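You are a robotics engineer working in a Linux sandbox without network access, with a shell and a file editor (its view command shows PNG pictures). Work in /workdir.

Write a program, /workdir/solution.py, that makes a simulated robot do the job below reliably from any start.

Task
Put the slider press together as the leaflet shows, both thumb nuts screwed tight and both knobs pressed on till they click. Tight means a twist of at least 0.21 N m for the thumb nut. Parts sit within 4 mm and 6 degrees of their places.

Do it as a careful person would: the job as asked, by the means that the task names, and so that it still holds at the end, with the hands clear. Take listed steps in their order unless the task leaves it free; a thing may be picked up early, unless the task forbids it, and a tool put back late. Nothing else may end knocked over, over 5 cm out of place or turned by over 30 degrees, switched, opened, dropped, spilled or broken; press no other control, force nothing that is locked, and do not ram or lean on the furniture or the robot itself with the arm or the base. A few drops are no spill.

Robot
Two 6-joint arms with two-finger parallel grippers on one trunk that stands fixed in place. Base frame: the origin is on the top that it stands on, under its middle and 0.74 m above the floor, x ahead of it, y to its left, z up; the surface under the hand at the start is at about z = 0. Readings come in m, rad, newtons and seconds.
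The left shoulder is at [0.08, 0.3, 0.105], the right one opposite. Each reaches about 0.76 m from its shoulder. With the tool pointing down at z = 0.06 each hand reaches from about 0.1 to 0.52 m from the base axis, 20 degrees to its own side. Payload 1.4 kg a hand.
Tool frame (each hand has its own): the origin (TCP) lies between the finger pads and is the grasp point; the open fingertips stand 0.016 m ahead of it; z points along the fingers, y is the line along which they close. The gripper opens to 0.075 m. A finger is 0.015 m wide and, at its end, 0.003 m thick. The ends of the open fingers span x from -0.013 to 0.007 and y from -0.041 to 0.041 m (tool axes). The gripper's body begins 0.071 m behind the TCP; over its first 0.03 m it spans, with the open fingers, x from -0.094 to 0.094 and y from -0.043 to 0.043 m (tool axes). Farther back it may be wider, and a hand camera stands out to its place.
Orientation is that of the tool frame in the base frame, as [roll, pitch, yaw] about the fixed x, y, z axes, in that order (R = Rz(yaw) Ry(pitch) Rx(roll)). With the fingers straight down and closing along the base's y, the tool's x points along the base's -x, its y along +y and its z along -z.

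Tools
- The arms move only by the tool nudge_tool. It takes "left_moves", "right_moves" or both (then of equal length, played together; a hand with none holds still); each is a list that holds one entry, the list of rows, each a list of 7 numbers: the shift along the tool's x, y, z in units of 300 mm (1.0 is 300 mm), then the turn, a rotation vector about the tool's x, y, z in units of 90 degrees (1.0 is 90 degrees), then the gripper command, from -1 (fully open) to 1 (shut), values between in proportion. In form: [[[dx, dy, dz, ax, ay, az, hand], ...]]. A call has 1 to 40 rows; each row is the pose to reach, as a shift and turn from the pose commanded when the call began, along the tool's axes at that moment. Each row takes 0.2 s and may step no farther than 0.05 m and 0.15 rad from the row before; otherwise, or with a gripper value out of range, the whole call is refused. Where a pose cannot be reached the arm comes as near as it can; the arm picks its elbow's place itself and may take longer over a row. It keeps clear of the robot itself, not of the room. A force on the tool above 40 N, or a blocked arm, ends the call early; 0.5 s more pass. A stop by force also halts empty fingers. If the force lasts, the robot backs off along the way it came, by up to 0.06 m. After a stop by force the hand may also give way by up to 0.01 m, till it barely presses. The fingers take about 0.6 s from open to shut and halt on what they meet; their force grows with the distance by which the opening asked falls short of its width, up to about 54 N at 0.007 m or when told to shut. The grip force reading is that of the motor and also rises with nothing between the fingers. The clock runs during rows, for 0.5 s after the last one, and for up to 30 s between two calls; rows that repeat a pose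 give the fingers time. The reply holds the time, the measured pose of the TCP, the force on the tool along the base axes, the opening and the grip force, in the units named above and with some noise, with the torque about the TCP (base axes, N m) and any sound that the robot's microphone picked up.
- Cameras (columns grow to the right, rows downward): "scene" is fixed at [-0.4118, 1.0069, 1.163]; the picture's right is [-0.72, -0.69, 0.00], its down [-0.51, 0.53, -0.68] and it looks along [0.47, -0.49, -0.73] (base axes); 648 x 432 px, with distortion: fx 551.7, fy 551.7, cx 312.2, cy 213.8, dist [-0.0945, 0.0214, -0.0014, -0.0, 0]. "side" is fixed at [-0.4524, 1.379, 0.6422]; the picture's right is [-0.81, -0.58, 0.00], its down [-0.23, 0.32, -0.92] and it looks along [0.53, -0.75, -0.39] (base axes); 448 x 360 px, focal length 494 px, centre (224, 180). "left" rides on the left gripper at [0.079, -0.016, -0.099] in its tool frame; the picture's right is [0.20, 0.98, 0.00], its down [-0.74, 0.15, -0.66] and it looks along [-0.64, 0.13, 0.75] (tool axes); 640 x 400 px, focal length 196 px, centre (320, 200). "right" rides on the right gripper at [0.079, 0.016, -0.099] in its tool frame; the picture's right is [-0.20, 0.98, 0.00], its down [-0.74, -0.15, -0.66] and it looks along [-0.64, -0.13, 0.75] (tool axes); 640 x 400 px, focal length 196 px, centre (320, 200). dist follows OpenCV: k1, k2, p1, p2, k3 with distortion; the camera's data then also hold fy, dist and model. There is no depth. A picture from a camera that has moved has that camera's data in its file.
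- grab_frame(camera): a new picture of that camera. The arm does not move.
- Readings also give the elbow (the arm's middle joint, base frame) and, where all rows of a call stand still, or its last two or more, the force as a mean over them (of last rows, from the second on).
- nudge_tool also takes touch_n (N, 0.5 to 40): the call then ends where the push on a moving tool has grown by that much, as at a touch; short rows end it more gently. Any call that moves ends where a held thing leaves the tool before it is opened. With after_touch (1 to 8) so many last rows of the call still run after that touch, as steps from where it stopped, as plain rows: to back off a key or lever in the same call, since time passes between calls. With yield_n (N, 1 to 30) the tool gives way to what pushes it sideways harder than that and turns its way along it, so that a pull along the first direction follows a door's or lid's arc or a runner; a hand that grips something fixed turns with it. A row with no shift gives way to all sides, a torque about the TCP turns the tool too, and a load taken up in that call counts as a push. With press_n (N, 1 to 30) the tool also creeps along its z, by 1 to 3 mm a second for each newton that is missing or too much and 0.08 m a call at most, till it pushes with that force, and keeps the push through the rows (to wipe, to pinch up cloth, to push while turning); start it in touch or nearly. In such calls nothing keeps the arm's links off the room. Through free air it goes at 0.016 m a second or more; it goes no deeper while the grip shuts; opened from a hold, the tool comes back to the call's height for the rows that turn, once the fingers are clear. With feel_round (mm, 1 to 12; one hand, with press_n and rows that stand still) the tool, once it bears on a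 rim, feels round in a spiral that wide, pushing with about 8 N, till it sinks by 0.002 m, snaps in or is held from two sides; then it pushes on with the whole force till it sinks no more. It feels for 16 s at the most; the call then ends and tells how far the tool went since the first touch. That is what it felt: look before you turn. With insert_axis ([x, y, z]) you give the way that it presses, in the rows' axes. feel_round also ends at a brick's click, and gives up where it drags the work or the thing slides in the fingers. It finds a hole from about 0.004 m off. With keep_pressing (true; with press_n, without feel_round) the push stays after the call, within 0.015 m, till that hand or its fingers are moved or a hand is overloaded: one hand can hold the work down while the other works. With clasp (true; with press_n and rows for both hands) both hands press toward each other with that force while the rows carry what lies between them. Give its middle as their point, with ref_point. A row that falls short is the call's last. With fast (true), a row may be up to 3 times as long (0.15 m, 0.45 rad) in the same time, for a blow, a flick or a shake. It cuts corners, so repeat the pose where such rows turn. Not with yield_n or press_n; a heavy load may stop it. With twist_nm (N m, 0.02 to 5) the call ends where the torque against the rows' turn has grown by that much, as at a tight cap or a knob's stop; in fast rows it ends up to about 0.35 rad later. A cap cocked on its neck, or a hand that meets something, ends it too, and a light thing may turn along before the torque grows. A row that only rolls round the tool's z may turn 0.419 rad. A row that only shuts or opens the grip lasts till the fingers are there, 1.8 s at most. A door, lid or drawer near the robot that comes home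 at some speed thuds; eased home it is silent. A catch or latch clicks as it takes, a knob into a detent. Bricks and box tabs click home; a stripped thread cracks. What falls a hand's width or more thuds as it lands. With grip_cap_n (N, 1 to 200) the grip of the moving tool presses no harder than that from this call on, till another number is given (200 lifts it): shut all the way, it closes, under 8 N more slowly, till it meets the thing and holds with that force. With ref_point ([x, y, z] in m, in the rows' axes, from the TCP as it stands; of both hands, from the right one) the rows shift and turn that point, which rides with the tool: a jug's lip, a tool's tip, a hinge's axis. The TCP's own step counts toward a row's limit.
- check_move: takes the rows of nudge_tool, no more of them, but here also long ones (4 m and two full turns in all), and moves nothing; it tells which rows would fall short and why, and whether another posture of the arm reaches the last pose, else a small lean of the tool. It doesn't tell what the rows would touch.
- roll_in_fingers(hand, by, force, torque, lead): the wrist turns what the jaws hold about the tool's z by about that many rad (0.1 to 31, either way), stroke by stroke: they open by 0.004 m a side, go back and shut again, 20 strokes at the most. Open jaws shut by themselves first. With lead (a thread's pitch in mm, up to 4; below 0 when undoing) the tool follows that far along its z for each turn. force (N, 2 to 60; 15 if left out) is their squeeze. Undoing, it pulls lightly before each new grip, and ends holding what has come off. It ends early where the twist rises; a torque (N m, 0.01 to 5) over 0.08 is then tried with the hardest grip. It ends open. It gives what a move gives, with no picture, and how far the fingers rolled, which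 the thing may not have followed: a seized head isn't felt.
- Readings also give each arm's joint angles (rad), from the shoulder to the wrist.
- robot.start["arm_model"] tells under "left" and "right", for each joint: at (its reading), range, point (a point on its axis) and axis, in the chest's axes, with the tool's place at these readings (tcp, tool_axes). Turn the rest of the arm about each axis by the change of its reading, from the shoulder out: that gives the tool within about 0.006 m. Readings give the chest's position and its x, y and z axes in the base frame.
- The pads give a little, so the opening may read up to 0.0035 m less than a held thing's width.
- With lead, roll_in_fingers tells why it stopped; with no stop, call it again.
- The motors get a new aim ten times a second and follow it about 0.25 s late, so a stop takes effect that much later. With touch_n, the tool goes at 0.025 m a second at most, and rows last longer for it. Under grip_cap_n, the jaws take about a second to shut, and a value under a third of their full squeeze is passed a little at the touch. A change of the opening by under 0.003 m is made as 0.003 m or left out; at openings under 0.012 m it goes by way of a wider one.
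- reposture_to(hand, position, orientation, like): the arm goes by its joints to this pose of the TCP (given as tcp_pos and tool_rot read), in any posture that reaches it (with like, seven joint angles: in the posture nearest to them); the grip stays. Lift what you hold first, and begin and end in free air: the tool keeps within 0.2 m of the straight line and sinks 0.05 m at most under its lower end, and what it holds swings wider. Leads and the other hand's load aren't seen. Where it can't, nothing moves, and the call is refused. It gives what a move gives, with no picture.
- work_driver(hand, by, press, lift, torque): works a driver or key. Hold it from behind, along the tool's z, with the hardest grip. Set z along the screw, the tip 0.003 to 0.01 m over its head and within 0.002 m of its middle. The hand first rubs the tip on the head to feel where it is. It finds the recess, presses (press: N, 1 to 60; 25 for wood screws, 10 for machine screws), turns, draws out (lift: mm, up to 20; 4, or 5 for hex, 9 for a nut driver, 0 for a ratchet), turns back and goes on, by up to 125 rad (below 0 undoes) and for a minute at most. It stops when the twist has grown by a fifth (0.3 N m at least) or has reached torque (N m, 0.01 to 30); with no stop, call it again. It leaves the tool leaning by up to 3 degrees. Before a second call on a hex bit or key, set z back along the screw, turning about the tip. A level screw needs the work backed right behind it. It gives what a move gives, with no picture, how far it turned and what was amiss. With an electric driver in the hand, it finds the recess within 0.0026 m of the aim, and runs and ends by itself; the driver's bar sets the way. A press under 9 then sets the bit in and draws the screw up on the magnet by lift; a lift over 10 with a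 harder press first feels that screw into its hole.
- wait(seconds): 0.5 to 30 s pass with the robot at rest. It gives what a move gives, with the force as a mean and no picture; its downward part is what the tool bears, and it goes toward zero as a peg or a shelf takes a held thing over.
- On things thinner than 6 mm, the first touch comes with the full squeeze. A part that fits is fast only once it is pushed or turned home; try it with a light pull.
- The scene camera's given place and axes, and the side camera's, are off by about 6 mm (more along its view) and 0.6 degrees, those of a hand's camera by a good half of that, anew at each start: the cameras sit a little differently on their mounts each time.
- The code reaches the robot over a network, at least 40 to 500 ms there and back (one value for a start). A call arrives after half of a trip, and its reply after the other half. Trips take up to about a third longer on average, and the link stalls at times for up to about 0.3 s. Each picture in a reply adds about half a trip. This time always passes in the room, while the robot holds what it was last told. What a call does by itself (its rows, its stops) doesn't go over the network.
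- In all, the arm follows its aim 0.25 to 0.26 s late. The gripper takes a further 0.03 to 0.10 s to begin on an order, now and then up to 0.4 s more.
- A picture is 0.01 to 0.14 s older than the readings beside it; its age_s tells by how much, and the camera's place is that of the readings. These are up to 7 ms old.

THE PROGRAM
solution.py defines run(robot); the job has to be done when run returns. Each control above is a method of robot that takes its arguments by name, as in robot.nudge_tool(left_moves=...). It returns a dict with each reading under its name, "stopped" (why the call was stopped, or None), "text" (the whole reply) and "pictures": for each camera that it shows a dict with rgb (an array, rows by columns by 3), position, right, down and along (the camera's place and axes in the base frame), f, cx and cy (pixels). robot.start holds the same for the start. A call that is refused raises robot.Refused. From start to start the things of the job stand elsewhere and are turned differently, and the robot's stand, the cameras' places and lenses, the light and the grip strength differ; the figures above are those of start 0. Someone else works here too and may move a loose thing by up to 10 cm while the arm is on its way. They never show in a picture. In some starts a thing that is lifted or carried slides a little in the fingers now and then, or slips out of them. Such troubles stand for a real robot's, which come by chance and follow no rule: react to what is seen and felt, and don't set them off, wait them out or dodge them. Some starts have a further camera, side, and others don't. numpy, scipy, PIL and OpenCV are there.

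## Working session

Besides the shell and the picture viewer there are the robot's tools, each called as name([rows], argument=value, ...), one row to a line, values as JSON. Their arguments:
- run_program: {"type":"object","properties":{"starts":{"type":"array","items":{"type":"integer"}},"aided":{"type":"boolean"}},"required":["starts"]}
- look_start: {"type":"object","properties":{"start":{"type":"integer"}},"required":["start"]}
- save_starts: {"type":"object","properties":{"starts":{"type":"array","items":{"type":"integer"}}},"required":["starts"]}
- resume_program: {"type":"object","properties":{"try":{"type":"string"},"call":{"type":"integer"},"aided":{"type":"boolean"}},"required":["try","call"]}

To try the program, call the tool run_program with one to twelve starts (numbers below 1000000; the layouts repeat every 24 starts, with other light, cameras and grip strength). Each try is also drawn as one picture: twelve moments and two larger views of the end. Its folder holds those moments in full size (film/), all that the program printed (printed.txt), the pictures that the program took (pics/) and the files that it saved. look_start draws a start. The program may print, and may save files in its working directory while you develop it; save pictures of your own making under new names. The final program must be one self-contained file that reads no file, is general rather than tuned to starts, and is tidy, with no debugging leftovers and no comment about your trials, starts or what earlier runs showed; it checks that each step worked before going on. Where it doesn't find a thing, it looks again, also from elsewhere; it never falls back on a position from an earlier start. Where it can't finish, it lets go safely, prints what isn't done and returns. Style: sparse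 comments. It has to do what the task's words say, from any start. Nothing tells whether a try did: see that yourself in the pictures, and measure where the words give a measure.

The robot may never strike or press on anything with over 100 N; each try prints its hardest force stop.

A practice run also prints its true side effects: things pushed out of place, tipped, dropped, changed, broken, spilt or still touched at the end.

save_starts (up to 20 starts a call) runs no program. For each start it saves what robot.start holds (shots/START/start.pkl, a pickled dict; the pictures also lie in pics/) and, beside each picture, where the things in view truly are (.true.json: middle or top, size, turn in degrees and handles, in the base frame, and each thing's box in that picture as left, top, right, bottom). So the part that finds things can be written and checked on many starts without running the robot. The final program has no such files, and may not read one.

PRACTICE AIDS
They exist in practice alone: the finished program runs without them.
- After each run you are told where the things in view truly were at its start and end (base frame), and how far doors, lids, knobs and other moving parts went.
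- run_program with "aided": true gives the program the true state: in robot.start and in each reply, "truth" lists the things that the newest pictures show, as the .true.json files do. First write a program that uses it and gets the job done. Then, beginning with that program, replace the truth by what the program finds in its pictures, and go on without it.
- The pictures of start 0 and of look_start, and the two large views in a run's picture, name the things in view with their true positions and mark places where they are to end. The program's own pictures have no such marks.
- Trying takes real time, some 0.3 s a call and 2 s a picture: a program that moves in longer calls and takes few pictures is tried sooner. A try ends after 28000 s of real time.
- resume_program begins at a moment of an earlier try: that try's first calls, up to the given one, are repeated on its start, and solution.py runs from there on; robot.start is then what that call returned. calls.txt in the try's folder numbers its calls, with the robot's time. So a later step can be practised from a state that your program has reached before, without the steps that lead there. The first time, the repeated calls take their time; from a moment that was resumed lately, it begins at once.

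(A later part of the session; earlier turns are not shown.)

```bash
cd /workdir; cat src/f_*.py src/g_*.py src/h_*.py
```

```text
# ---------------------------------------------------------------- collisions

WALL_X, BENCH_FRONT, BENCH_HALF, REACH = .77, -.06, .63, .67
MAST = Thing(Round('mast', None, [(55, 0), (55, 800)]), np.eye(4))
PLATE = Block('base plate', BASE_HALF, BASE_TOP - BASE_BOTTOM)
LEAFLET, LEAFLET_SLOPE = Block('leaflet', (.162, .21), .1), deg(55.3)


class World:
    """Everything that the arms must keep clear of."""

    def __init__(self):
        self.arms = []
        self.base, self.fixed, self.press, self.boards, self.parts = None, [MAST], [], [], []

    @property
    def things(self):
        return self.fixed + self.boards + self.press + self.parts

    @property
    def assembly(self):
        return self.press + [part for part in self.parts if part.fitted]

    def loose(self, shape=None):
        return [part for part in self.parts if not part.fitted and shape in (None, part.shape)]

    def set_base(self, T):
        for thing in self.assembly:
            thing.T = T @ inv(self.base) @ thing.T
        self.base = T
        self.press = [Thing(PLATE, shifted(T, BASE_BOTTOM * UP))] + [
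            Thing(shape, T @ pose(p=[0, side * y, 0])) for shape, y in ((POST, POST_Y), (PAD, PAD_Y)) for side in (-1, 1)]

    def missing(self):
        shapes = list(KIT)
        for part in self.parts:
            shapes.remove(part.shape)
        return shapes

    def gaps(self, X, radii=0., ignore=(), reach=.05):
        """Distances of balls from the room and the things in it; exact up to reach."""
        radii = np.broadcast_to(radii, X.shape[:-1])
        gap = np.minimum(X[..., 2], WALL_X - X[..., 0]) - radii
        x, y, z = (np.ascontiguousarray(c) for c in np.moveaxis(X, -1, 0))
        for thing in self.things:
            if thing not in ignore:
                (x0, y0, _), (x1, y1, z1) = thing.bounds
                near = np.maximum(np.maximum(np.maximum(x0 - x, x - x1), np.maximum(y0 - y, y - y1)), z - z1) < radii + reach
                if near.any():
                    gap[near] = np.minimum(gap[near], thing.distance(X[near]) - radii[near])
        return gap

    def floor(self, X):
        """The height of what a loose part would lie on at these places."""
        height = np.zeros(X.shape[:-1])
        for thing in self.boards + self.assembly:
            near = np.hypot(*np.moveaxis(X[..., :2] - thing.T[:2, 3], -1, 0)) < thing.shape.radius
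            if near.any():
                height[near] = np.maximum(height[near], thing.T[2, 3] + thing.shape.top(apply(inv(thing.T), X[near])))
        return height

    def level(self, places, radius):
        return np.ptp(self.floor(places[..., None, :] + circle_outline(0, radius, UP)[0]), axis=-1) == 0

    def on_bench(self, X, margin=0.):
        reached = np.min([norm(X - arm.foot[:3, 3], axis=-1) for arm in self.arms], 0) < REACH
        return reached & (X[..., 0] > BENCH_FRONT + margin) & (np.abs(X[..., 1] - self.base[1, 3]) < BENCH_HALF - margin)

    def lay(self, shape, R, places):
        """The poses of a shape, turned by R, let down with its bulk over each place."""
        hull = (shape.hull - shape.bulk) @ R.T
        hull = hull[hull[:, 2] < hull[:, 2].min() + BASE_TOP]
        places = np.atleast_2d(places) * [1, 1, 0]
        heights = (self.floor(places[:, None] + hull) - hull[:, 2]).max(1)
        return pose(R, places + heights[:, None] * UP - R @ shape.bulk)


def capsule_distance(X, a, b):
    d = b - a
    t = np.clip(np.sum((X - a) * d, -1, keepdims=True) / np.sum(d * d, -1, keepdims=True), 0, 1)
    return norm(X - a - t * d, axis=-1)


class Body(Kinematics):
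    """An arm's shape, and ways through the room for it."""

    def __init__(self, start, name, world):
        super().__init__(start, name)
        self.world = world
        self.held, self.in_hand = None, None
        self.parked = np.array([self.side * 1.3, -.1, 1.55, 1., 0, 0])
        world.arms.append(self)

    def skeleton(self, j):
        T, points, _ = chain(self.true_joints(j))
        return self.true_foot() @ T, apply(self.true_foot(), points)

    def clearance(self, j, width, ignore=(), load=None, reach=.05):
        """The least gap between the arm, with the load's points (tool frame), and anything else."""
        T, P = self.skeleton(np.atleast_2d(j))
        hand = self.hand_balls(width)
        if load is not None:
            hand = np.vstack([hand, np.c_[load, np.zeros(len(load))]])
        s = np.linspace(1, 0, 6, endpoint=False)[:, None]
        links = [P[:, None, k] * (1 - s) + P[:, None, k + 1] * s for k in (2, 1)]
        X = np.concatenate([apply(T, hand[:, :3])] + links, 1)
        radii = np.r_[hand[:, 3], [.048] * 12]
        gap = self.world.gaps(X, radii, (*ignore, self.held), reach)
        n = len(hand)
        for k, thickness in ((0, .055), (1, .042)):
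            own = capsule_distance(X[:, :n], P[:, None, k], P[:, None, k + 1]) - thickness - radii[:n]
            gap[:, :n] = np.minimum(gap[:, :n], own)
        gap = gap.min(1)
        for other in self.world.arms:
            if other is not self:
                U, Q = other.skeleton(other.parked)
                Q = np.vstack([Q[:5], apply(U, [[0, 0, -.09], [0, 0, 0]])])
                big = radii > .015
                for a, b, thickness in zip(Q, Q[1:], (.06, .05, .05, .05, .1, .1)):
                    gap = np.minimum(gap, (capsule_distance(X[:, big], a, b) - radii[big]).min(1) - thickness)
        return gap

    def load(self):
        return None if self.held is None else apply(self.in_hand, self.held.shape.hull)

    def between(self, a, b, step):
        """Joint rows from a to b in which no part of the hand goes much farther than step."""
        probe = chain(a + (b - a) * np.linspace(0, 1, 9)[:, None])[0]
        turns = np.arccos(np.clip((np.sum(probe[1:, :3, :3] * probe[:-1, :3, :3], (1, 2)) - 1) / 2, -1, 1))
        length = 8 * np.maximum(norm(np.diff(probe[:, :3, 3], axis=0), axis=1), .36 * turns).max()
        return a + (b - a) * np.linspace(0, 1, 2 + int(length / step))[1:, None]

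    def route(self, start, goal, width, ignore=(), margin=.025):
        """Joint waypoints to the goal that keep the margin, or near both ends what gap these leave."""
        load, rng = self.load(), np.random.default_rng(0)
        ends = np.array([start, goal])
        end_gaps, end_poses = self.clearance(ends, width, ignore, load), self.tool_pose(ends)
        marks = np.array([[0, 0, 0], [.085, 0, -.1], [-.09, 0, -.07]])

        def free(j):
            away = norm(apply(self.tool_pose(j), marks)[:, None] - apply(end_poses, marks), axis=-1).max(-1)
            needed = np.minimum(margin, (end_gaps - .002 + .1 * np.maximum(away - .02, 0)).min(1))
            return self.clearance(j, width, ignore, load, margin) > needed

        nodes, known = ends, {}
        for spread in (0, .25, .5, .9):
            if spread:
                lifted = [self.joints(shifted(T, z * UP)) for T in end_poses for z in (.03, .07, .12)]
                mix = rng.choice([0, 0, .3, .5, .7, 1, 1], 80)[:, None]
                extra = start + (goal - start) * mix + spread * (rng.normal(size=(80, 6)) * [.4, .4, .5, .5, .4, 1]
                                                                 - [0, .6, .4, 0, 0, 0])
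                extra = np.vstack([lifted, extra])
                extra = extra[self.spare(extra) > .02]
                nodes = np.vstack([nodes, extra[free(extra)][:30]]) if len(extra) else nodes
            cost = norm((nodes[:, None] - nodes) * [2, 2, 1.5, 1, 1, .5], axis=-1) + .1
            for _ in range(150):
                for (a, b), good in known.items():
                    if not good:
                        cost[a, b] = cost[b, a] = 0
                length, before = dijkstra(cost, indices=0, return_predecessors=True)
                if np.isinf(length[1]):
                    break
                way = [1]
                while way[0]:
                    way.insert(0, before[way[0]])
                for a, b in zip(way, way[1:]):
                    if (a, b) not in known:
                        known[a, b] = free(self.between(nodes[a], nodes[b], .018)).all()
                    if not known[a, b]:
                        break
                else:
                    return nodes[way[1:]]
        if margin > .01:
            return self.route(start, goal, width, ignore, .008)
        raise Trouble(f'no free way for the {self.name} arm')


# ---------------------------------------------------------------- motion

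SHAKE = np.array([.009, .011, -.012, .012, .012, .013])
STIFFNESS = np.array([80., 80, 80, 10, 10, 10])


class Arm(Body):
    def __init__(self, robot, name, world):
        super().__init__(robot.start, name, world)
        self.robot = robot
        self.aim = self.j.copy()
        self.opening, self.held_width = OPEN, 0.
        self.reply, self.sounds = robot.start, ''

    @property
    def T(self):
        return self.tool_pose(self.j, self.swung)

    def take(self, reply):
        self.reply = reply
        for arm in self.world.arms:
            arm.read(reply)
        self.sounds += str(reply.get('heard') or '')
        if self.held is not None:
            self.held.T = self.T @ self.in_hand
            if 'left the tool' in (reply.get('stopped') or '') or self.width < self.held_width - .006:
                part, self.held, self.aim = self.held, None, self.j.copy()
                raise Lost(part, 'slipped out of the fingers')

    def play(self, path, opening=None, **options):
        """Runs joint rows; gives the reason if they were cut short."""
        path = np.atleast_2d(path)
        openings = np.broadcast_to(self.opening if opening is None else opening, len(path))
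        while len(path):
            steps = inv(chain(self.aim)[0]) @ chain(path[:40])[0]
            rows = []
            for D, width in zip(steps, openings):
                turn = rotvec(D[:3, :3])
                rows.append([*(D[:3, 3] / .3).tolist(), *(turn / (np.pi / 2)).tolist(),
                             float(np.clip(1 - 2 * width / OPEN, -1, 1))])
                if norm(turn) > 2:
                    break
            self.take(self.robot.nudge_tool(**{self.name + '_moves': [rows]}, **options))
            self.aim, self.opening = path[len(rows) - 1].copy(), openings[len(rows) - 1]
            path, openings = path[len(rows):], openings[len(rows):]
            cut = self.reply['stopped'] or next((key for key in self.reply if 'out of reach' in key), None)
            if cut:
                self.aim = self.j.copy()
                return cut

    def travel(self, goal, opening=None, ignore=()):
        """Goes to the joint readings goal along a free way."""
        opening = self.opening if opening is None else opening
        width = self.width if self.held else max(opening, self.width)
        way = [self.aim, *self.route(self.j, goal, width, ignore)]
        step = .03 if self.held else .04
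        cut = self.play(np.vstack([self.between(a, b, step) for a, b in zip(way, way[1:])]), opening)
        if cut:
            raise Trouble(f'the {self.name} arm stopped on its way: {cut}')

    def settle(self, goal, within=.0006, size=1.):
        """Works the joints free of their friction with a dying shake about the goal."""
        for attempt in range(4):
            centre = goal if attempt == 0 else self.aim + .7 * (goal - self.j)
            self.play([centre + size * SHAKE * (1 - k / 12) * (-1) ** k for k in range(13)])
            miss = motion(self.tool_pose(goal), self.tool_pose(self.j))
            if norm(miss[:3] * [1, 1, .7]) < within:
                break
        self.aim = goal.copy()

    def glide(self, goal, step=.008):
        """A short straight move that is known to be free."""
        cut = self.play(self.between(self.aim, goal, step))
        if cut:
            raise Trouble(f'the {self.name} hand was stopped: {cut}')

    def reach(self, T):
        j = self.joints(T)
        if self.spare(j) < 0:
            raise Trouble(f'the {self.name} arm does not reach there')
        return j

    def line(self, shift, step=.01):
        """Joint rows that shift the tool in a straight line."""
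        T = self.tool_pose(self.aim)
        s = np.linspace(0, 1, 2 + int(norm(shift) / step))[1:, None]
        path = self.joints(shifted(T, s * shift))
        return path[np.cumprod(self.spare(path) > -.001) > 0]

    def lift(self, height, step=.01):
        """Goes up by height, backing along the fingers where it cannot go straight."""
        top = self.tool_pose(self.aim)[2, 3] + height
        for slant in (0, 1):
            T = self.tool_pose(self.aim)
            way = unit(UP - 3 * slant * T[:3, 2])
            path = self.line(way * (top - T[2, 3]) / way[2], step) if top > T[2, 3] + .002 else []
            if len(path) and (not slant or self.clearance(path, self.width, load=self.load()).min() > .002):
                self.play(path)

    def outlook(self, T, width):
        """Joints for a pose that stands back from T, above the loose parts, and overlooks its grasp point."""
        for lean in (0, .2, .4):
            for back in (.11, .07, .15):
                outward = unit((T[:3, 3] - self.foot[:3, 3]) * [1, 1, 0])
                U = pose(rot(lean * np.cross(outward, UP)) @ T[:3, :3], T[:3, 3]) @ pose(p=-back * UP)
                U[2, 3] = max(U[2, 3], SAFE_HEIGHT)
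                j, ahead = self.joints(U), apply(inv(U), T[:3, 3])
                if -.03 < ahead[0] < .055 and self.spare(j) > .03 and self.clearance(j, width, load=self.load())[0] > .012:
                    return j

    def lower(self, goal, top, bottom):
        """Goes down through the joints goal(height), wiggling a little so that nothing sticks."""
        heights = np.linspace(top, bottom, 2 + int(abs(top - bottom) / .001))
        return self.play([goal(z) + .5 * SHAKE * (-1) ** k for k, z in enumerate(heights)] + [goal(bottom)])

    def bear_down(self, j, force):
        """Pushes the held part straight down from the joints j, aiming each soft joint beyond them by its share."""
        T, points, axes = chain(j)
        aim = j - force * jacobian(points, axes, apply(T, self.in_hand[:3, 3]))[2] / STIFFNESS
        return self.play([*self.between(self.aim, aim, .003), aim, aim])

    def set_grip(self, opening):
        self.play([self.aim] * 2, opening)

    def release(self, gap):
        self.held = None
        self.set_grip(min(self.width + gap, OPEN))

    def look(self):
        return View(self, self.robot.grab_frame(camera=self.name)['pictures'][self.name])


# ---------------------------------------------------------------- measuring parts

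def find_outline(thing, view, reach, others=()):
    """The thing's outline points (own frame) with their edges in the picture, and how many could be seen."""
    X, m = thing.shape.outline(apply(inv(thing.T), view.eye))
    W = apply(thing.T, X)
    uv, n, strength, seen = view.find_edges(W, m @ thing.T[:3, :3].T, reach)
    for other in others:
        if other is not thing and other.may_hide(thing, view.eye):
            seen &= ~other.hides(W, view.eye)
    good = seen & (strength > 5)
    return X[good], uv[good], n[good], strength[good], seen.sum()


def fit(things, views, expected, spread, reaches, others=()):
    """Moves things as one body until their outlines lie on the edges in the views.

    expected is a frame on that body, whose place is known to spread along and about its own axes.
    Gives the frame's new pose.
    """
    frame = expected
    prior = np.kron(np.eye(2), expected[:3, :3].T) / np.array(spread)[:, None]
    for reach in reaches:
        found = [(thing, view, find_outline(thing, view, reach, others)) for thing in things for view in views]
        for _ in range(3):
            rows = [np.c_[prior, prior @ motion(expected, frame)]]
            for thing, view, (X, uv, n, strength, _) in found:
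                W = apply(thing.T, X)
                r, g = view.misfit(W, uv, n)
                noise = max(.4, reach / 4)
                weight = np.sqrt(np.minimum(strength / 20, 1)) / (2 * noise * (1 + (r / noise / 2) ** 2))
                rows.append(np.c_[by_motion(g, W, frame[:3, 3]), r] * weight[:, None])
            J = np.vstack(rows)
            step = moved(frame, -np.linalg.lstsq(J[:, :6], J[:, 6], rcond=None)[0]) @ inv(frame)
            frame = step @ frame
            for thing in things:
                thing.T = step @ thing.T
    return frame


def agreement(thing, views, others=()):
    """The share of the thing's visible outline that lies on edges."""
    hits, total = 0, 0
    for view in views:
        X, uv, n, strength, seen = find_outline(thing, view, 2, others)
        r = view.misfit(apply(thing.T, X), uv, n)[0]
        hits, total = hits + np.sum(np.exp(-(r / .9) ** 2) * ramp(strength, 3, 12)), total + seen
    return hits / max(total, 20)
```

```bash
cd /workdir; cat src/i_*.py src/j_*.py
```

```text
# ---------------------------------------------------------------- finding things

PANEL = Block('panel', (.0335, .069), .0002, 'red', rounding=0)
# The leaflet's red panel and its body, from the middle of its lower edge.
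TO_PANEL = pose(about(1, -LEAFLET_SLOPE)) @ pose(p=[.0555, -.101, 0])
TO_BODY = pose(about(1, -LEAFLET_SLOPE)) @ pose(p=[.167, 0, -.099])
FOUND = .6
GROOVES = .008, .0169


def find_leaflet(views):
    grid, best = TableGrid(.008), (.3, None)
    inner = [(x, y, 0) for x in (-.025, .025) for y in np.linspace(-.06, .06, 5)]
    outer = [(x, y, 0) for x in (-.044, .044) for y in (-.06, 0, .06)] + [(x, y, 0) for x in (-.025, .025) for y in (-.08, .08)]
    points = apply(TO_PANEL, inner + outer)
    votes = {z: vote(views, grid.at(z), 'red') for z in set(points[:, 2])}
    for yaw in deg(np.arange(-40, 41, 2)):
        cells = np.round(points @ about(2, yaw).T / grid.step).astype(int)
        seen = [np.roll(votes[z], (-i, -j), (0, 1)) for z, (i, j, _) in zip(points[:, 2], cells)]
        score = np.mean(seen[:len(inner)], 0) - np.mean(seen[len(inner):], 0)
        if score.max() > best[0]:
            best = score.max(), pose(about(2, yaw), grid.at(0)[np.unravel_index(score.argmax(), score.shape)])
    if best[1] is not None:
        panel = Thing(PANEL, best[1] @ TO_PANEL)
        frame = fit([panel], best_views(views, panel.middle), best[1], [.005, .005, 1e-4, 1e-4, 1e-4, .05], (5, 3, 2))
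        return Thing(LEAFLET, frame @ TO_BODY)


def best_views(views, spot, count=5):
    around = spot + .015 * np.vstack([np.eye(3), -np.eye(3)])
    return sorted((view for view in views if view.sees(around).mean() > .8 and norm(view.eye - spot) < .55),
                  key=lambda view: norm(view.eye - spot))[:count]


def busy_spots(views, least):
    """Places where the views agree on edges of several directions, the busiest first."""
    grid, total, weight = TableGrid(.003), 0, 0
    X = grid.at(.012)
    for view in views:
        uv = view.project(X)
        free = cv2.erode(sample(view.free, uv), np.ones((5, 5))) > .99
        a, b, c = gradients(sample(view.rgb, uv))
        a, b, c, share = (cv2.GaussianBlur(np.float32(t), (0, 0), 3.3) for t in (*(free / (a + c + 64) * [a, b, c]), free))
        minor = ((a + c) / 2 - np.hypot((a - c) / 2, b)) / np.maximum(share, .1)
        w = ramp(share, .5, .9) * ramp(norm(X - view.eye, axis=-1), .6, .25) ** 2
        total, weight = total + w * np.log(minor + .005), weight + w
    busy = np.exp((total + .1 * np.log(.005)) / (weight + .1))
    X, busy = X[busy > least], busy[busy > least]
    while len(X):
        spot = X[busy.argmax()]
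        yield spot
        far = norm(X - spot, axis=1) > .022
        X, busy = X[far], busy[far]


def gradients(image):
    x, y = cv2.Sobel(image, -1, 1, 0) / 8, cv2.Sobel(image, -1, 0, 1) / 8
    return (x * x).sum(-1), (x * y).sum(-1), (y * y).sum(-1)


class Patch:
    """A spot's surroundings in a view, at one scale, with the edges sorted by direction."""
    HALF, PIXEL, WAYS = 96, .00125, 8

    def __init__(self, view, spot):
        self.eye = view.eye
        self.R = turn_onto(UP, unit(spot - view.eye))
        self.f = norm(spot - view.eye) / self.PIXEL
        k = (np.arange(2 * self.HALF + 1) - self.HALF) / self.f
        uv = view.project(self.eye + np.stack([*np.meshgrid(k, k, indexing='xy'), np.ones((len(k),) * 2)], -1) @ self.R.T)
        self.free = cv2.erode(sample(view.free, uv), np.ones((5, 5)), borderValue=0) > .99
        a, b, c = gradients(sample(view.rgb, uv))
        strength, edges = ramp(np.sqrt(a + c), 1, 5) * self.free, []
        for way in np.arange(self.WAYS) * np.pi / self.WAYS:
            x, y = np.cos(way), np.sin(way)
            edge = np.float32(strength * ((a * x * x + 2 * b * x * y + c * y * y) / (a + c + 1e-6)) ** 6)
            edges.append(cv2.GaussianBlur(edge, (0, 0), 1.2) - .8 * cv2.GaussianBlur(edge, (0, 0), 6))
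        self.edges = np.array(edges)

    def match(self, shape, poses):
        """For poses that are turned alike: the edges along the outline, and its visible length."""
        T = poses[len(poses) // 2]
        X, m = shape.outline((self.eye - T[:3, 3]) @ T[:3, :3])
        X, m = (Y[::1 + len(Y) // 80] @ T[:3, :3].T @ self.R for Y in (X, m))
        Y = X + ((poses[:, :3, 3] - self.eye) @ self.R)[:, None]
        u, v = (np.clip(self.f * Y[..., k] / Y[..., 2] + self.HALF + .5, 0, 2 * self.HALF).astype(int) for k in (0, 1))
        way = np.round(np.arctan2(m[:, 1], m[:, 0]) / np.pi * self.WAYS).astype(int) % self.WAYS
        return np.array([self.edges[way, v, u].mean(1), self.free[v, u].mean(1)])


def attitudes(shape, freedom):
    """How a turned part may lie: on an end (freedom 0), also on its side (1), also leaning on something (2)."""
    step = .006 / np.hypot(shape.radius, shape.height / 2)
    lean = np.arange(step, max(.35, 2.2 * step), step)
    tilts = [tilt for tilt in shape.rests() if freedom or np.sin(tilt) < .01]
    if freedom > 1:
        tilts += list(lean) + list(np.pi - lean) * (shape is not PLUNGER)
    return [about(2, yaw) @ about(1, tilt) for tilt in tilts if shape not in (RING, DISC) or tilt < 2
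            for yaw in np.linspace(0, 2 * np.pi, 1 + int(2 * np.pi * np.sin(tilt) / step), endpoint=False)]


def colour_share(part, views):
    X = apply(part.T, part.shape.bulk + .7 * (part.shape.hull - part.shape.bulk))
    maps = [sample(view.map(part.shape.colour or 'yellow'), view.project(X)[None])[0, view.sees(X)] for view in views]
    share = np.concatenate(maps + [[0]]).mean()
    return ramp(share, .1, .5) if part.shape.colour else ramp(share, .5, .2)


def rests_flat(part, world):
    X = apply(part.T, part.shape.hull)
    X = X[X[:, 2] < X[:, 2].min() + .001]
    X = X[world.floor(X) > X[:, 2] - .002]
    return len(X) > 1 and cv2.pointPolygonTest(cv2.convexHull(np.float32(X[:, :2])), part.centre[:2].tolist(), True) > -.002


def fit_resting(part, views, world, reaches):
    """Fits a loose part; one that nearly lies at rest on a flat top is taken to do so."""
    fit([part], views, pose(p=part.centre), [.004, .004, .002, .15, .15, .15], reaches, world.things)
    tilt = angle_between(part.axis, UP)
    rest = min(part.shape.rests(), key=lambda rest: abs(rest - tilt))
    R = rot((rest - tilt) * unit(np.cross(UP, part.axis))) @ part.T[:3, :3]
    trial = Thing(part.shape, world.lay(part.shape, R, part.centre)[0])
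    if abs(rest - tilt) < .35 and rests_flat(trial, world):
        fit([trial], views, pose(p=trial.centre), [.003, .003, .0005, .005, .005, .1], (3, 2), world.things)
        benefit = .2 if world.level(part.centre, part.size) else .06
        if agreement(trial, views, world.things) > agreement(part, views, world.things) - benefit:
            part.T = trial.T


def flipped(part):
    return part.T @ pose(about(0, np.pi), part.shape.height * UP)


def grooved(disc, views):
    """How much the disc's faces show grooves on its top and the pin's hole below, not the other way round."""
    total = 0
    for view in views:
        on_top = (view.eye - disc.middle) @ disc.axis > 0

        def shade(radius):
            X = apply(disc.T, circle_outline(on_top * DISC.height * UP, radius, UP)[0])
            return np.log(sample(view.rgb, view.project(X)[None])[0].sum(1) + 1), view.sees(X)

        def darker(radius, *beside):
            shades, seen = zip(*map(shade, (radius, *beside)))
            seen = np.all(seen, 0)
            return np.mean((np.mean(shades[1:], 0) - shades[0])[seen]) if seen.sum() > 8 else 0

        signs = sum(darker(r, r - .002, r + .002) for r in GROOVES) - .3 * darker(.002, .0055)
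        total += signs * (view.eye - disc.middle) @ disc.axis / norm(view.eye - disc.middle) ** 3
    return total


def square(half, count):
    k = np.linspace(-half, half, count)
    return np.stack(np.meshgrid(k, k, [0]), -1).reshape(-1, 3)


def identify(spot, shapes, views, world, freedom):
    """For each shape that may lie near the spot: its likeliest pose, with its likeness."""
    views, near = best_views(views, spot), square(.015, 11)
    shapes = [shape for shape in shapes if views and not (shape.colour and vote(views, spot + near[None], shape.colour).max() < .3)]
    patches, found = [Patch(view, spot) for view in views[:4] if shapes], {}

    def match(shape, poses):
        edges, length = sum(patch.match(shape, poses) for patch in patches)
        return edges / (length + .08 * len(patches))

    for shape in shapes:
        trials, chosen, middle = [], [], spot
        if shape.radius > .02:
            poses = world.lay(shape, np.eye(3), spot + square(.033, 23))
            middle = poses[match(shape, poses).argmax(), :3, 3]
        level = world.level(spot, shape.radius + .03)
        for R in attitudes(shape, freedom - (level and freedom == 2)):
            centre = middle if abs(R[2, 2]) > .9 else spot
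            poses = shifted(world.lay(shape, R, centre)[0], near) if level else world.lay(shape, R, centre + near)
            score = match(shape, poses)
            trials.append((score.max(), Thing(shape, poses[score.argmax()])))
        trials.sort(key=lambda trial: -trial[0])
        for score, part in trials:
            if score > max(.1, .6 * trials[0][0]) and len(chosen) < 5 and all(part.axis @ c.axis < .93 for c in chosen):
                chosen.append(part)
        for part in chosen:
            fit_resting(part, views, world, (3, 2, 2))
            if shape is DISC and grooved(part, views) < 0:
                part.T = flipped(part)
            edges = 1.9 * match(shape, part.T[None])[0] + .5 * agreement(part, views, world.things)
            part.likeness = edges * colour_share(part, views) * min(1, .7 + .1 * len(views))
            if not any(overlap(part, thing) for thing in world.things):
                found[shape] = max(found.get(shape, part), part, key=lambda part: part.likeness)
    if DISC in found and PLUNGER in found and found[PLUNGER].likeness > .75 * found[DISC].likeness:
        del found[DISC]
    return list(found.values())


def find_bridge(views, world):
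    grid, found = TableGrid(.005), []
    X = grid.at(.016)
    known = [thing for thing in world.things if thing.shape in (PLATE, LEAFLET)]
    votes = vote(views, X, 'red') * np.all([thing.distance(X) > .004 for thing in known], 0)
    for x, y, yaw in find_rectangles(grid, np.float32(votes), BRIDGE.half, 2, .015):
        near = best_views(views, np.array([x, y, .01]), 6)
        part = Thing(BRIDGE, world.lay(BRIDGE, about(2, yaw), [x, y, 0])[0])
        fit([part], near, pose(about(2, yaw), part.middle), [.005, .008, .004, .04, .03, .05], (6, 4, 3, 2), world.things)
        part.likeness = 1.4 * agreement(part, near, world.things) * colour_share(part, near)
        found.append(part)
    return found


def overlap(a, b):
    if norm(a.middle - b.middle) > a.size + b.size:
        return False
    return min(a.distance(apply(b.T, b.shape.hull)).min(), b.distance(apply(a.T, a.shape.hull)).min(),
               a.distance(b.centre) - .006, b.distance(a.centre) - .006) < -.0045


def share_out(found, wanted):
    """The likeliest parts, at most one in a place and one for each wanted shape."""
    places = []
    for part in sorted((part for part in found if part.likeness > FOUND), key=lambda part: -part.likeness):
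        place = next((place for place in places if overlap(place[0], part)), None)
        if place is None:
            places.append([part])
        else:
            place.append(part)
    best = [[next((part for part in place if part.shape is shape), None) for shape in wanted] for place in places]
    scores = np.reshape([[part.likeness if part else 0 for part in row] for row in best], (len(places), len(wanted)))
    return [best[i][k] for i, k in zip(*linear_sum_assignment(scores, maximize=True)) if scores[i, k]]


def find_parts(views, world, around=np.zeros(3), within=np.inf):
    """Adds to the world those missing parts that the views show."""
    if BRIDGE in world.missing():
        world.parts += share_out(find_bridge(views, world), [BRIDGE])
    for freedom, least in ((0, .09), (2, .09), (3, .05)):
        wanted, found = [shape for shape in world.missing() if shape is not BRIDGE], []
        solid = [thing for thing in world.things if isinstance(thing.shape, Round) or thing.shape in (LEAFLET, BRIDGE)]
        for spot in busy_spots(views, least) if wanted else ():
            free = min(thing.distance(spot + [[0, 0, 0], [0, 0, .012]]).min() for thing in solid) > .003
            if free and world.on_bench(spot) and norm((spot - around)[:2]) < within:
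                found += identify(spot, dict.fromkeys(wanted), views, world, freedom)
        for part in share_out([part for part in found if freedom or part.stands], wanted):
            others = identify(part.centre, [part.shape], views, world, max(freedom, 2))
            world.parts.append(max([part] + others, key=lambda other: other.likeness + .03 * (other is part)))


# ---------------------------------------------------------------- planning

ANCHOR = np.array([0, 0, .01])
HOVER, SAFE_HEIGHT, GAP, NARROW_GAP = .03, .145, .016, .009
STRAIGHT_UP = pose(p=np.outer([0, .008, HOVER], UP))
TRANSFER, EASY = 3., 4.5
# Where the fingers' ends may take each part: height on its axis, width there and a cost. The bridge is also
# taken off its middle, or turned a quarter, by its two large holes.
HOLDS = {
    DISC: [(.0085, .051, 0), (.0105, .051, .15), (.0125, .051, .5), (.002, .051, .2)],
    RING: [(.026, .06, 0), (.034, .06, .15)],
    PLUNGER: [(.07, .012, 0), (.09, .012, .15), (.035, .012, .25)],
    BRIDGE: [(height, .036, cost + 40 * abs(along), along) for along in (0, -.022, .022, -.062, .062)
             for height, cost in ((.0085, 0), (.011, .15))] + [(height, .067, .5, 0, np.pi / 2) for height in (.0115, .013, .0145)],
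    NUT: [(.0105, .029, 0), (.013, .029, .2), (.006, .029, .2)],
    BUSH: [(.019, .027, 0), (.022, .027, .1), (.015, .027, .1), (.012, .027, .3), (.009, .027, .6)],
    KNOB: [(.024, .034, 0), (.028, .034, .15)],
}


class Grasps:
    """All ways to hold a shape: tool poses in its frame, by hold and by spin about its axis."""

    def __init__(self, shape):
        pitches, holds = deg(np.arange(-180, 180, 7.5)), [(*hold, 0, 0)[:5] for hold in HOLDS[shape]]
        self.height, self.width, self.cost, self.along, turn = np.repeat(holds, len(pitches), 0).T
        self.pitch = np.tile(pitches, len(holds))
        self.spins = pose(about(2, deg(np.arange(0, 360, 180 if shape is BRIDGE else 10))))
        places = np.c_[0 * turn, self.along, self.height]
        self.poses = self.spins @ pose(tool(np.pi / 2 - turn, self.pitch), places)[:, None] @ pose(p=-ANCHOR)


GRASPS = {shape: Grasps(shape) for shape in HOLDS}


def tool_costs(arm, poses, widths, lifts=STRAIGHT_UP, gap=GAP, steepest=1.35, margin=.001):
    """What each tool pose costs, with the way up from it and the fingers open by gap; inf where it fails."""
    cost = np.full(poses.shape[:-2], np.inf)
    index = np.nonzero(-poses[..., 2, 2] > np.cos(steepest))
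    poses, widths = poses[index], np.minimum(np.broadcast_to(widths, cost.shape)[index] + gap, OPEN)
    path = arm.joints(lifts @ poses[:, None])
    spare, room = arm.spare(path).min(1), np.ones(len(poses))
    good = (spare > .025 + 15 * margin) & (np.abs(path[..., 4]).max(1) < 1.1 - 100 * margin)
    good &= apply(poses, FINGER_BALLS[:, :3])[..., 2].min(1) > 0
    for width in np.unique(widths):
        for k in range(len(lifts)):
            these = np.nonzero(good & (widths == width))[0]
            if len(these):
                free = arm.clearance(path[these, k], width, reach=.01)
                good[these] = free > margin + .0005 * (k > 0)
                room[these] = np.minimum(room[these], free if k else free + .004)
    j = path[:, 0]
    effort = (3 * (1 + poses[:, 2, 2]) + .3 * j[:, 4] ** 2 + .05 * j[:, 5] ** 2 + .5 * ramp(spare, .2, .04)
              + .6 * ramp(j[:, 2], 1.2, .5) + 1.5 * ramp(room, gap / 2.2, 0))
    cost[index] = np.where(good, effort, np.inf)
    return cost


def grasp_costs(arm, part, T, every=1, **how):
    """The cost of every grasp of the part if it stood at T."""
    grasps, was = GRASPS[part.shape], part.T
    part.T = T
    cost = tool_costs(arm, T @ grasps.poses[:, ::every], grasps.width[:, None], **how)
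    part.T = was
    return cost + grasps.cost[:, None]


def free_places(world, part):
    """Level places with room around them, and how cramped each is."""
    X = TableGrid(.02).at(.025).reshape(-1, 3)
    X = X[world.on_bench(X, .08) & world.level(X, min(part.size, .04) + .012) & (world.floor(X) < BASE_TOP)]
    others = [thing for thing in world.things if thing is not part and thing not in world.boards]
    low, high = (np.min([thing.distance(X + z * UP) for thing in others], 0) - min(part.size, .06) for z in (-.01, .075))
    roomy = low > .02
    return X[roomy], (ramp(low, .06, .01) + ramp(high, .12, .02))[roomy]


def falls_to(shape, tilt):
    """The tilt at which a part comes to rest when it is let go at this one."""
    def height(tilt):
        return -((shape.hull - shape.bulk) @ about(1, tilt)[2]).min()

    step = .02 * np.sign(height(tilt - .01) - height(tilt + .01))
    while height(tilt + step) < height(tilt):
        tilt += step
    return min(shape.rests(), key=lambda rest: abs(rest - abs(wrap(tilt))))


def stages(world, part):
    """Poses in which the part could be laid by on its way, each with the poses to let it go in."""
    shape, (places, cramped) = part.shape, free_places(world, part)
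    feet = np.array([arm.foot[:3, 3] for arm in world.arms])
    reach = norm(places[:, None] - feet, axis=-1)
    cramped = cramped + .7 * norm(places - part.centre, axis=1) + .5 * norm(places - world.base[:3, 3], axis=1)
    nearest = norm(feet - part.centre, axis=1).argmin()
    wishes = [4 * np.abs(reach[:, nearest] - r) for r in (.38, .28)] + [4 * reach.max(1)] * 2
    wishes.append(4 * np.abs(reach[:, 1 - nearest] - .33) + 20 * ramp(reach[:, nearest], .5, .6))
    tilt = angle_between(part.axis, UP)
    for k, wish in enumerate(wishes if len(places) else ()):
        place = places[(cramped + wish).argmin()]
        cramped = cramped + 2 * (norm(places - place, axis=1) < .06)
        bearing = np.arctan2(*(place - feet[nearest])[1::-1])
        for rest in shape.rests():
            if rest > tilt + .1 or rest > 2.5 or (rest and k > 1):
                continue
            tilts = [rest + off for off in (0, -.26, -.13, .13, .26) if not off or (
                tilt > .3 and (rest or off > 0) and falls_to(shape, rest + 1.5 * off) == rest)]
            turns = (0, .8, 1.6, 2.4) if shape is BRIDGE else (0, 1.57, 3.14, 4.71) if tilt > .3 else (0,)
            for turn in turns:
                poses = [world.lay(shape, about(2, bearing + turn) @ about(1, t), place)[0] for t in [rest] + tilts]
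                if world.gaps(apply(poses[0], shape.hull) + .012 * UP, ignore=[part]).min() > .003:
                    yield poses[0], poses[1:]


class Move:
    """Taking a part by one grasp to its seat or, with a release pose, to where it is to rest."""

    def __init__(self, cost, part, arm, hold, spin, gap, release=None, rest=None):
        self.cost, self.part, self.arm, self.release, self.rest = cost, part, arm, release, rest
        self.grasp, self.width = GRASPS[part.shape].poses[hold, spin], GRASPS[part.shape].width[hold]
        self.opening = min(self.width + gap, OPEN)


def plan(world, part, seat, by_stages, gap):
    """The first move on the part's cheapest way to its seat or, without one, to any free place."""
    def costs(T, **how):
        return np.array([grasp_costs(arm, part, T, **how) for arm in world.arms])

    first = costs(part.T, gap=gap)
    takes, targets = [first.min(2)], [()]
    puts = [2 * costs(world.base @ seat.local, **seat.access(world.base)).min(2) if seat else takes[0] + np.inf]
    every = 1 if part.shape is BRIDGE else 3
    for rest, releases in stages(world, part) if by_stages and np.isfinite(first).any() else ():
        take = costs(rest, every=every).min(2)
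        for T in releases:
            off = angle_between(T[:3, 2], rest[:3, 2])
            takes.append(take)
            puts.append(costs(T, every=every).min(2) + 5 * off if off > .01 else take)
            targets.append((T, rest))
    steps = np.array(takes)[:, None] + np.array(puts) + TRANSFER
    remaining = np.r_[0, np.full(len(takes) - 1, np.inf if seat else 0)]
    for _ in range(5 if seat else 0):
        remaining[1:] = (steps[1:].min((2, 3)) + remaining).min(1)
    total = steps[0] + remaining[:, None, None]
    target, arm, hold = np.unravel_index(total.argmin(), total.shape)
    return Move(total.min() - TRANSFER, part, world.arms[arm], hold, first[arm, hold].argmin(), gap, *targets[target])


def best_move(world, seat):
    """The next move towards filling the seat, if need be one that clears a neighbour away."""
    parts = world.loose(seat.shape)
    for by_stages, gap, enough in ((False, GAP, EASY), (True, GAP, np.inf), (True, NARROW_GAP, np.inf)):
        move = min((plan(world, part, seat, by_stages, gap) for part in parts), key=lambda move: move.cost)
        if move.cost < enough:
            return move
    hemmed = parts + [Thing(seat.shape, world.base @ seat.local)]
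    gaps = {other: min(part.distance(other.centre) for part in hemmed if part is not other) - other.size for other in world.loose()}
    for other in sorted(gaps, key=gaps.get)[:3]:
        move = plan(world, other, None, True, NARROW_GAP)
        if gaps[other] < .08 and move.cost < np.inf:
            return move
    raise Trouble(f'no hand can take a {seat.shape.name} to the press')


def vantages(world, spot, rng, count=3, tries=500):
    """Arms and their joints for close views of a spot from different sides."""
    options = []
    for arm in world.arms:
        R = tool(rng.uniform(-np.pi, np.pi, tries), rng.uniform(-.4, .8, tries))
        ahead = rng.uniform([0, -.03, .13], [.04, .03, .26], (tries, 3))
        T = pose(R, spot - np.sum(R * ahead[:, None], -1))
        j = arm.joints(T)
        good = np.nonzero((arm.spare(j) > .05) & (T[:, 2, 3] > SAFE_HEIGHT) & (np.abs(j[:, 4]) < .9))[0]
        for k in good[arm.clearance(j[good], OPEN) > .025] if len(good) else ():
            eye = apply(T[k], arm.camera_in_tool()[:3, 3])
            hidden = sum(thing.hides(spot + square(.012, 2) + .01 * UP, eye).mean() for thing in world.things
                         if thing.distance(spot) > .015 and capsule_distance(thing.middle, eye, spot) < thing.size)
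            options.append([4 * norm(eye - spot) + 2 * hidden + norm(arm.foot[:3, 3] - spot), unit(eye - spot), arm, j[k]])
    for _ in range(count if options else 0):
        _, way, arm, j = min(options, key=lambda option: option[0])
        yield arm, j
        for option in options:
            option[0] += 1.5 * ramp(angle_between(option[1], way), .9, 0) + .3 * (option[2] is not arm)


# For each part: its distance from the press's middle, its height when home and when merely laid on,
# and the heights at which it has to find its way over or into an earlier part.
SEATS = {
    DISC: (PAD_Y, PAD_TOP, PAD_TOP, [(.029, None)]),
    RING: (PAD_Y, BASE_TOP, BASE_TOP, [(.037, DISC)]),
    PLUNGER: (PAD_Y, .037, .037, [(.061, RING)]),
    BRIDGE: (0, POST_SHOULDER, POST_SHOULDER, [(.143, None), (POST_TOP, None)]),
    NUT: (POST_Y, .115, .1225, [(POST_TOP, None)]),
    BUSH: (PAD_Y, .104, .114, [(.143, PLUNGER)]),
    KNOB: (PAD_Y, .129, .131, [(.143, PLUNGER)]),
}


class Seat:
    def __init__(self, shape, side):
        y, self.home, self.laid, self.gates = SEATS[shape]
        self.shape, self.side, self.part = shape, side, None
        self.xy, self.hover = np.array([0, side * y]), self.gates[0][0] + .011
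        self.local, self.done = self.at(self.xy, self.laid), False
        self.name = shape.name if shape is BRIDGE else f'{"left" if side > 0 else "right"} {shape.name}'

    def at(self, xy, z):
        """The part's pose on its way down; the bridge leans while it is high up, where the wrist could not hold it level."""
        return pose(about(1, -.18 * ramp(z, .127, .155) * (self.shape is BRIDGE)), [*xy, z])

    def access(self, base):
        heights = np.r_[self.laid, np.linspace(self.laid + .008, self.hover, 3)]
        lifts = np.array([base @ self.at(self.xy, z) @ inv(base @ self.local) for z in heights])
        return dict(lifts=lifts, gap=NARROW_GAP, steepest=.85)

    def holds(self, local):
        """Whether a part with this pose on the press has been laid on here."""
        askew = local[2, 2] < np.cos(.09) or self.shape is BRIDGE and abs(local[0, 1]) > .03
        return norm(local[:2, 3] - self.xy) < .004 and self.home - .003 < local[2, 3] < self.laid + .0025 and not askew
```

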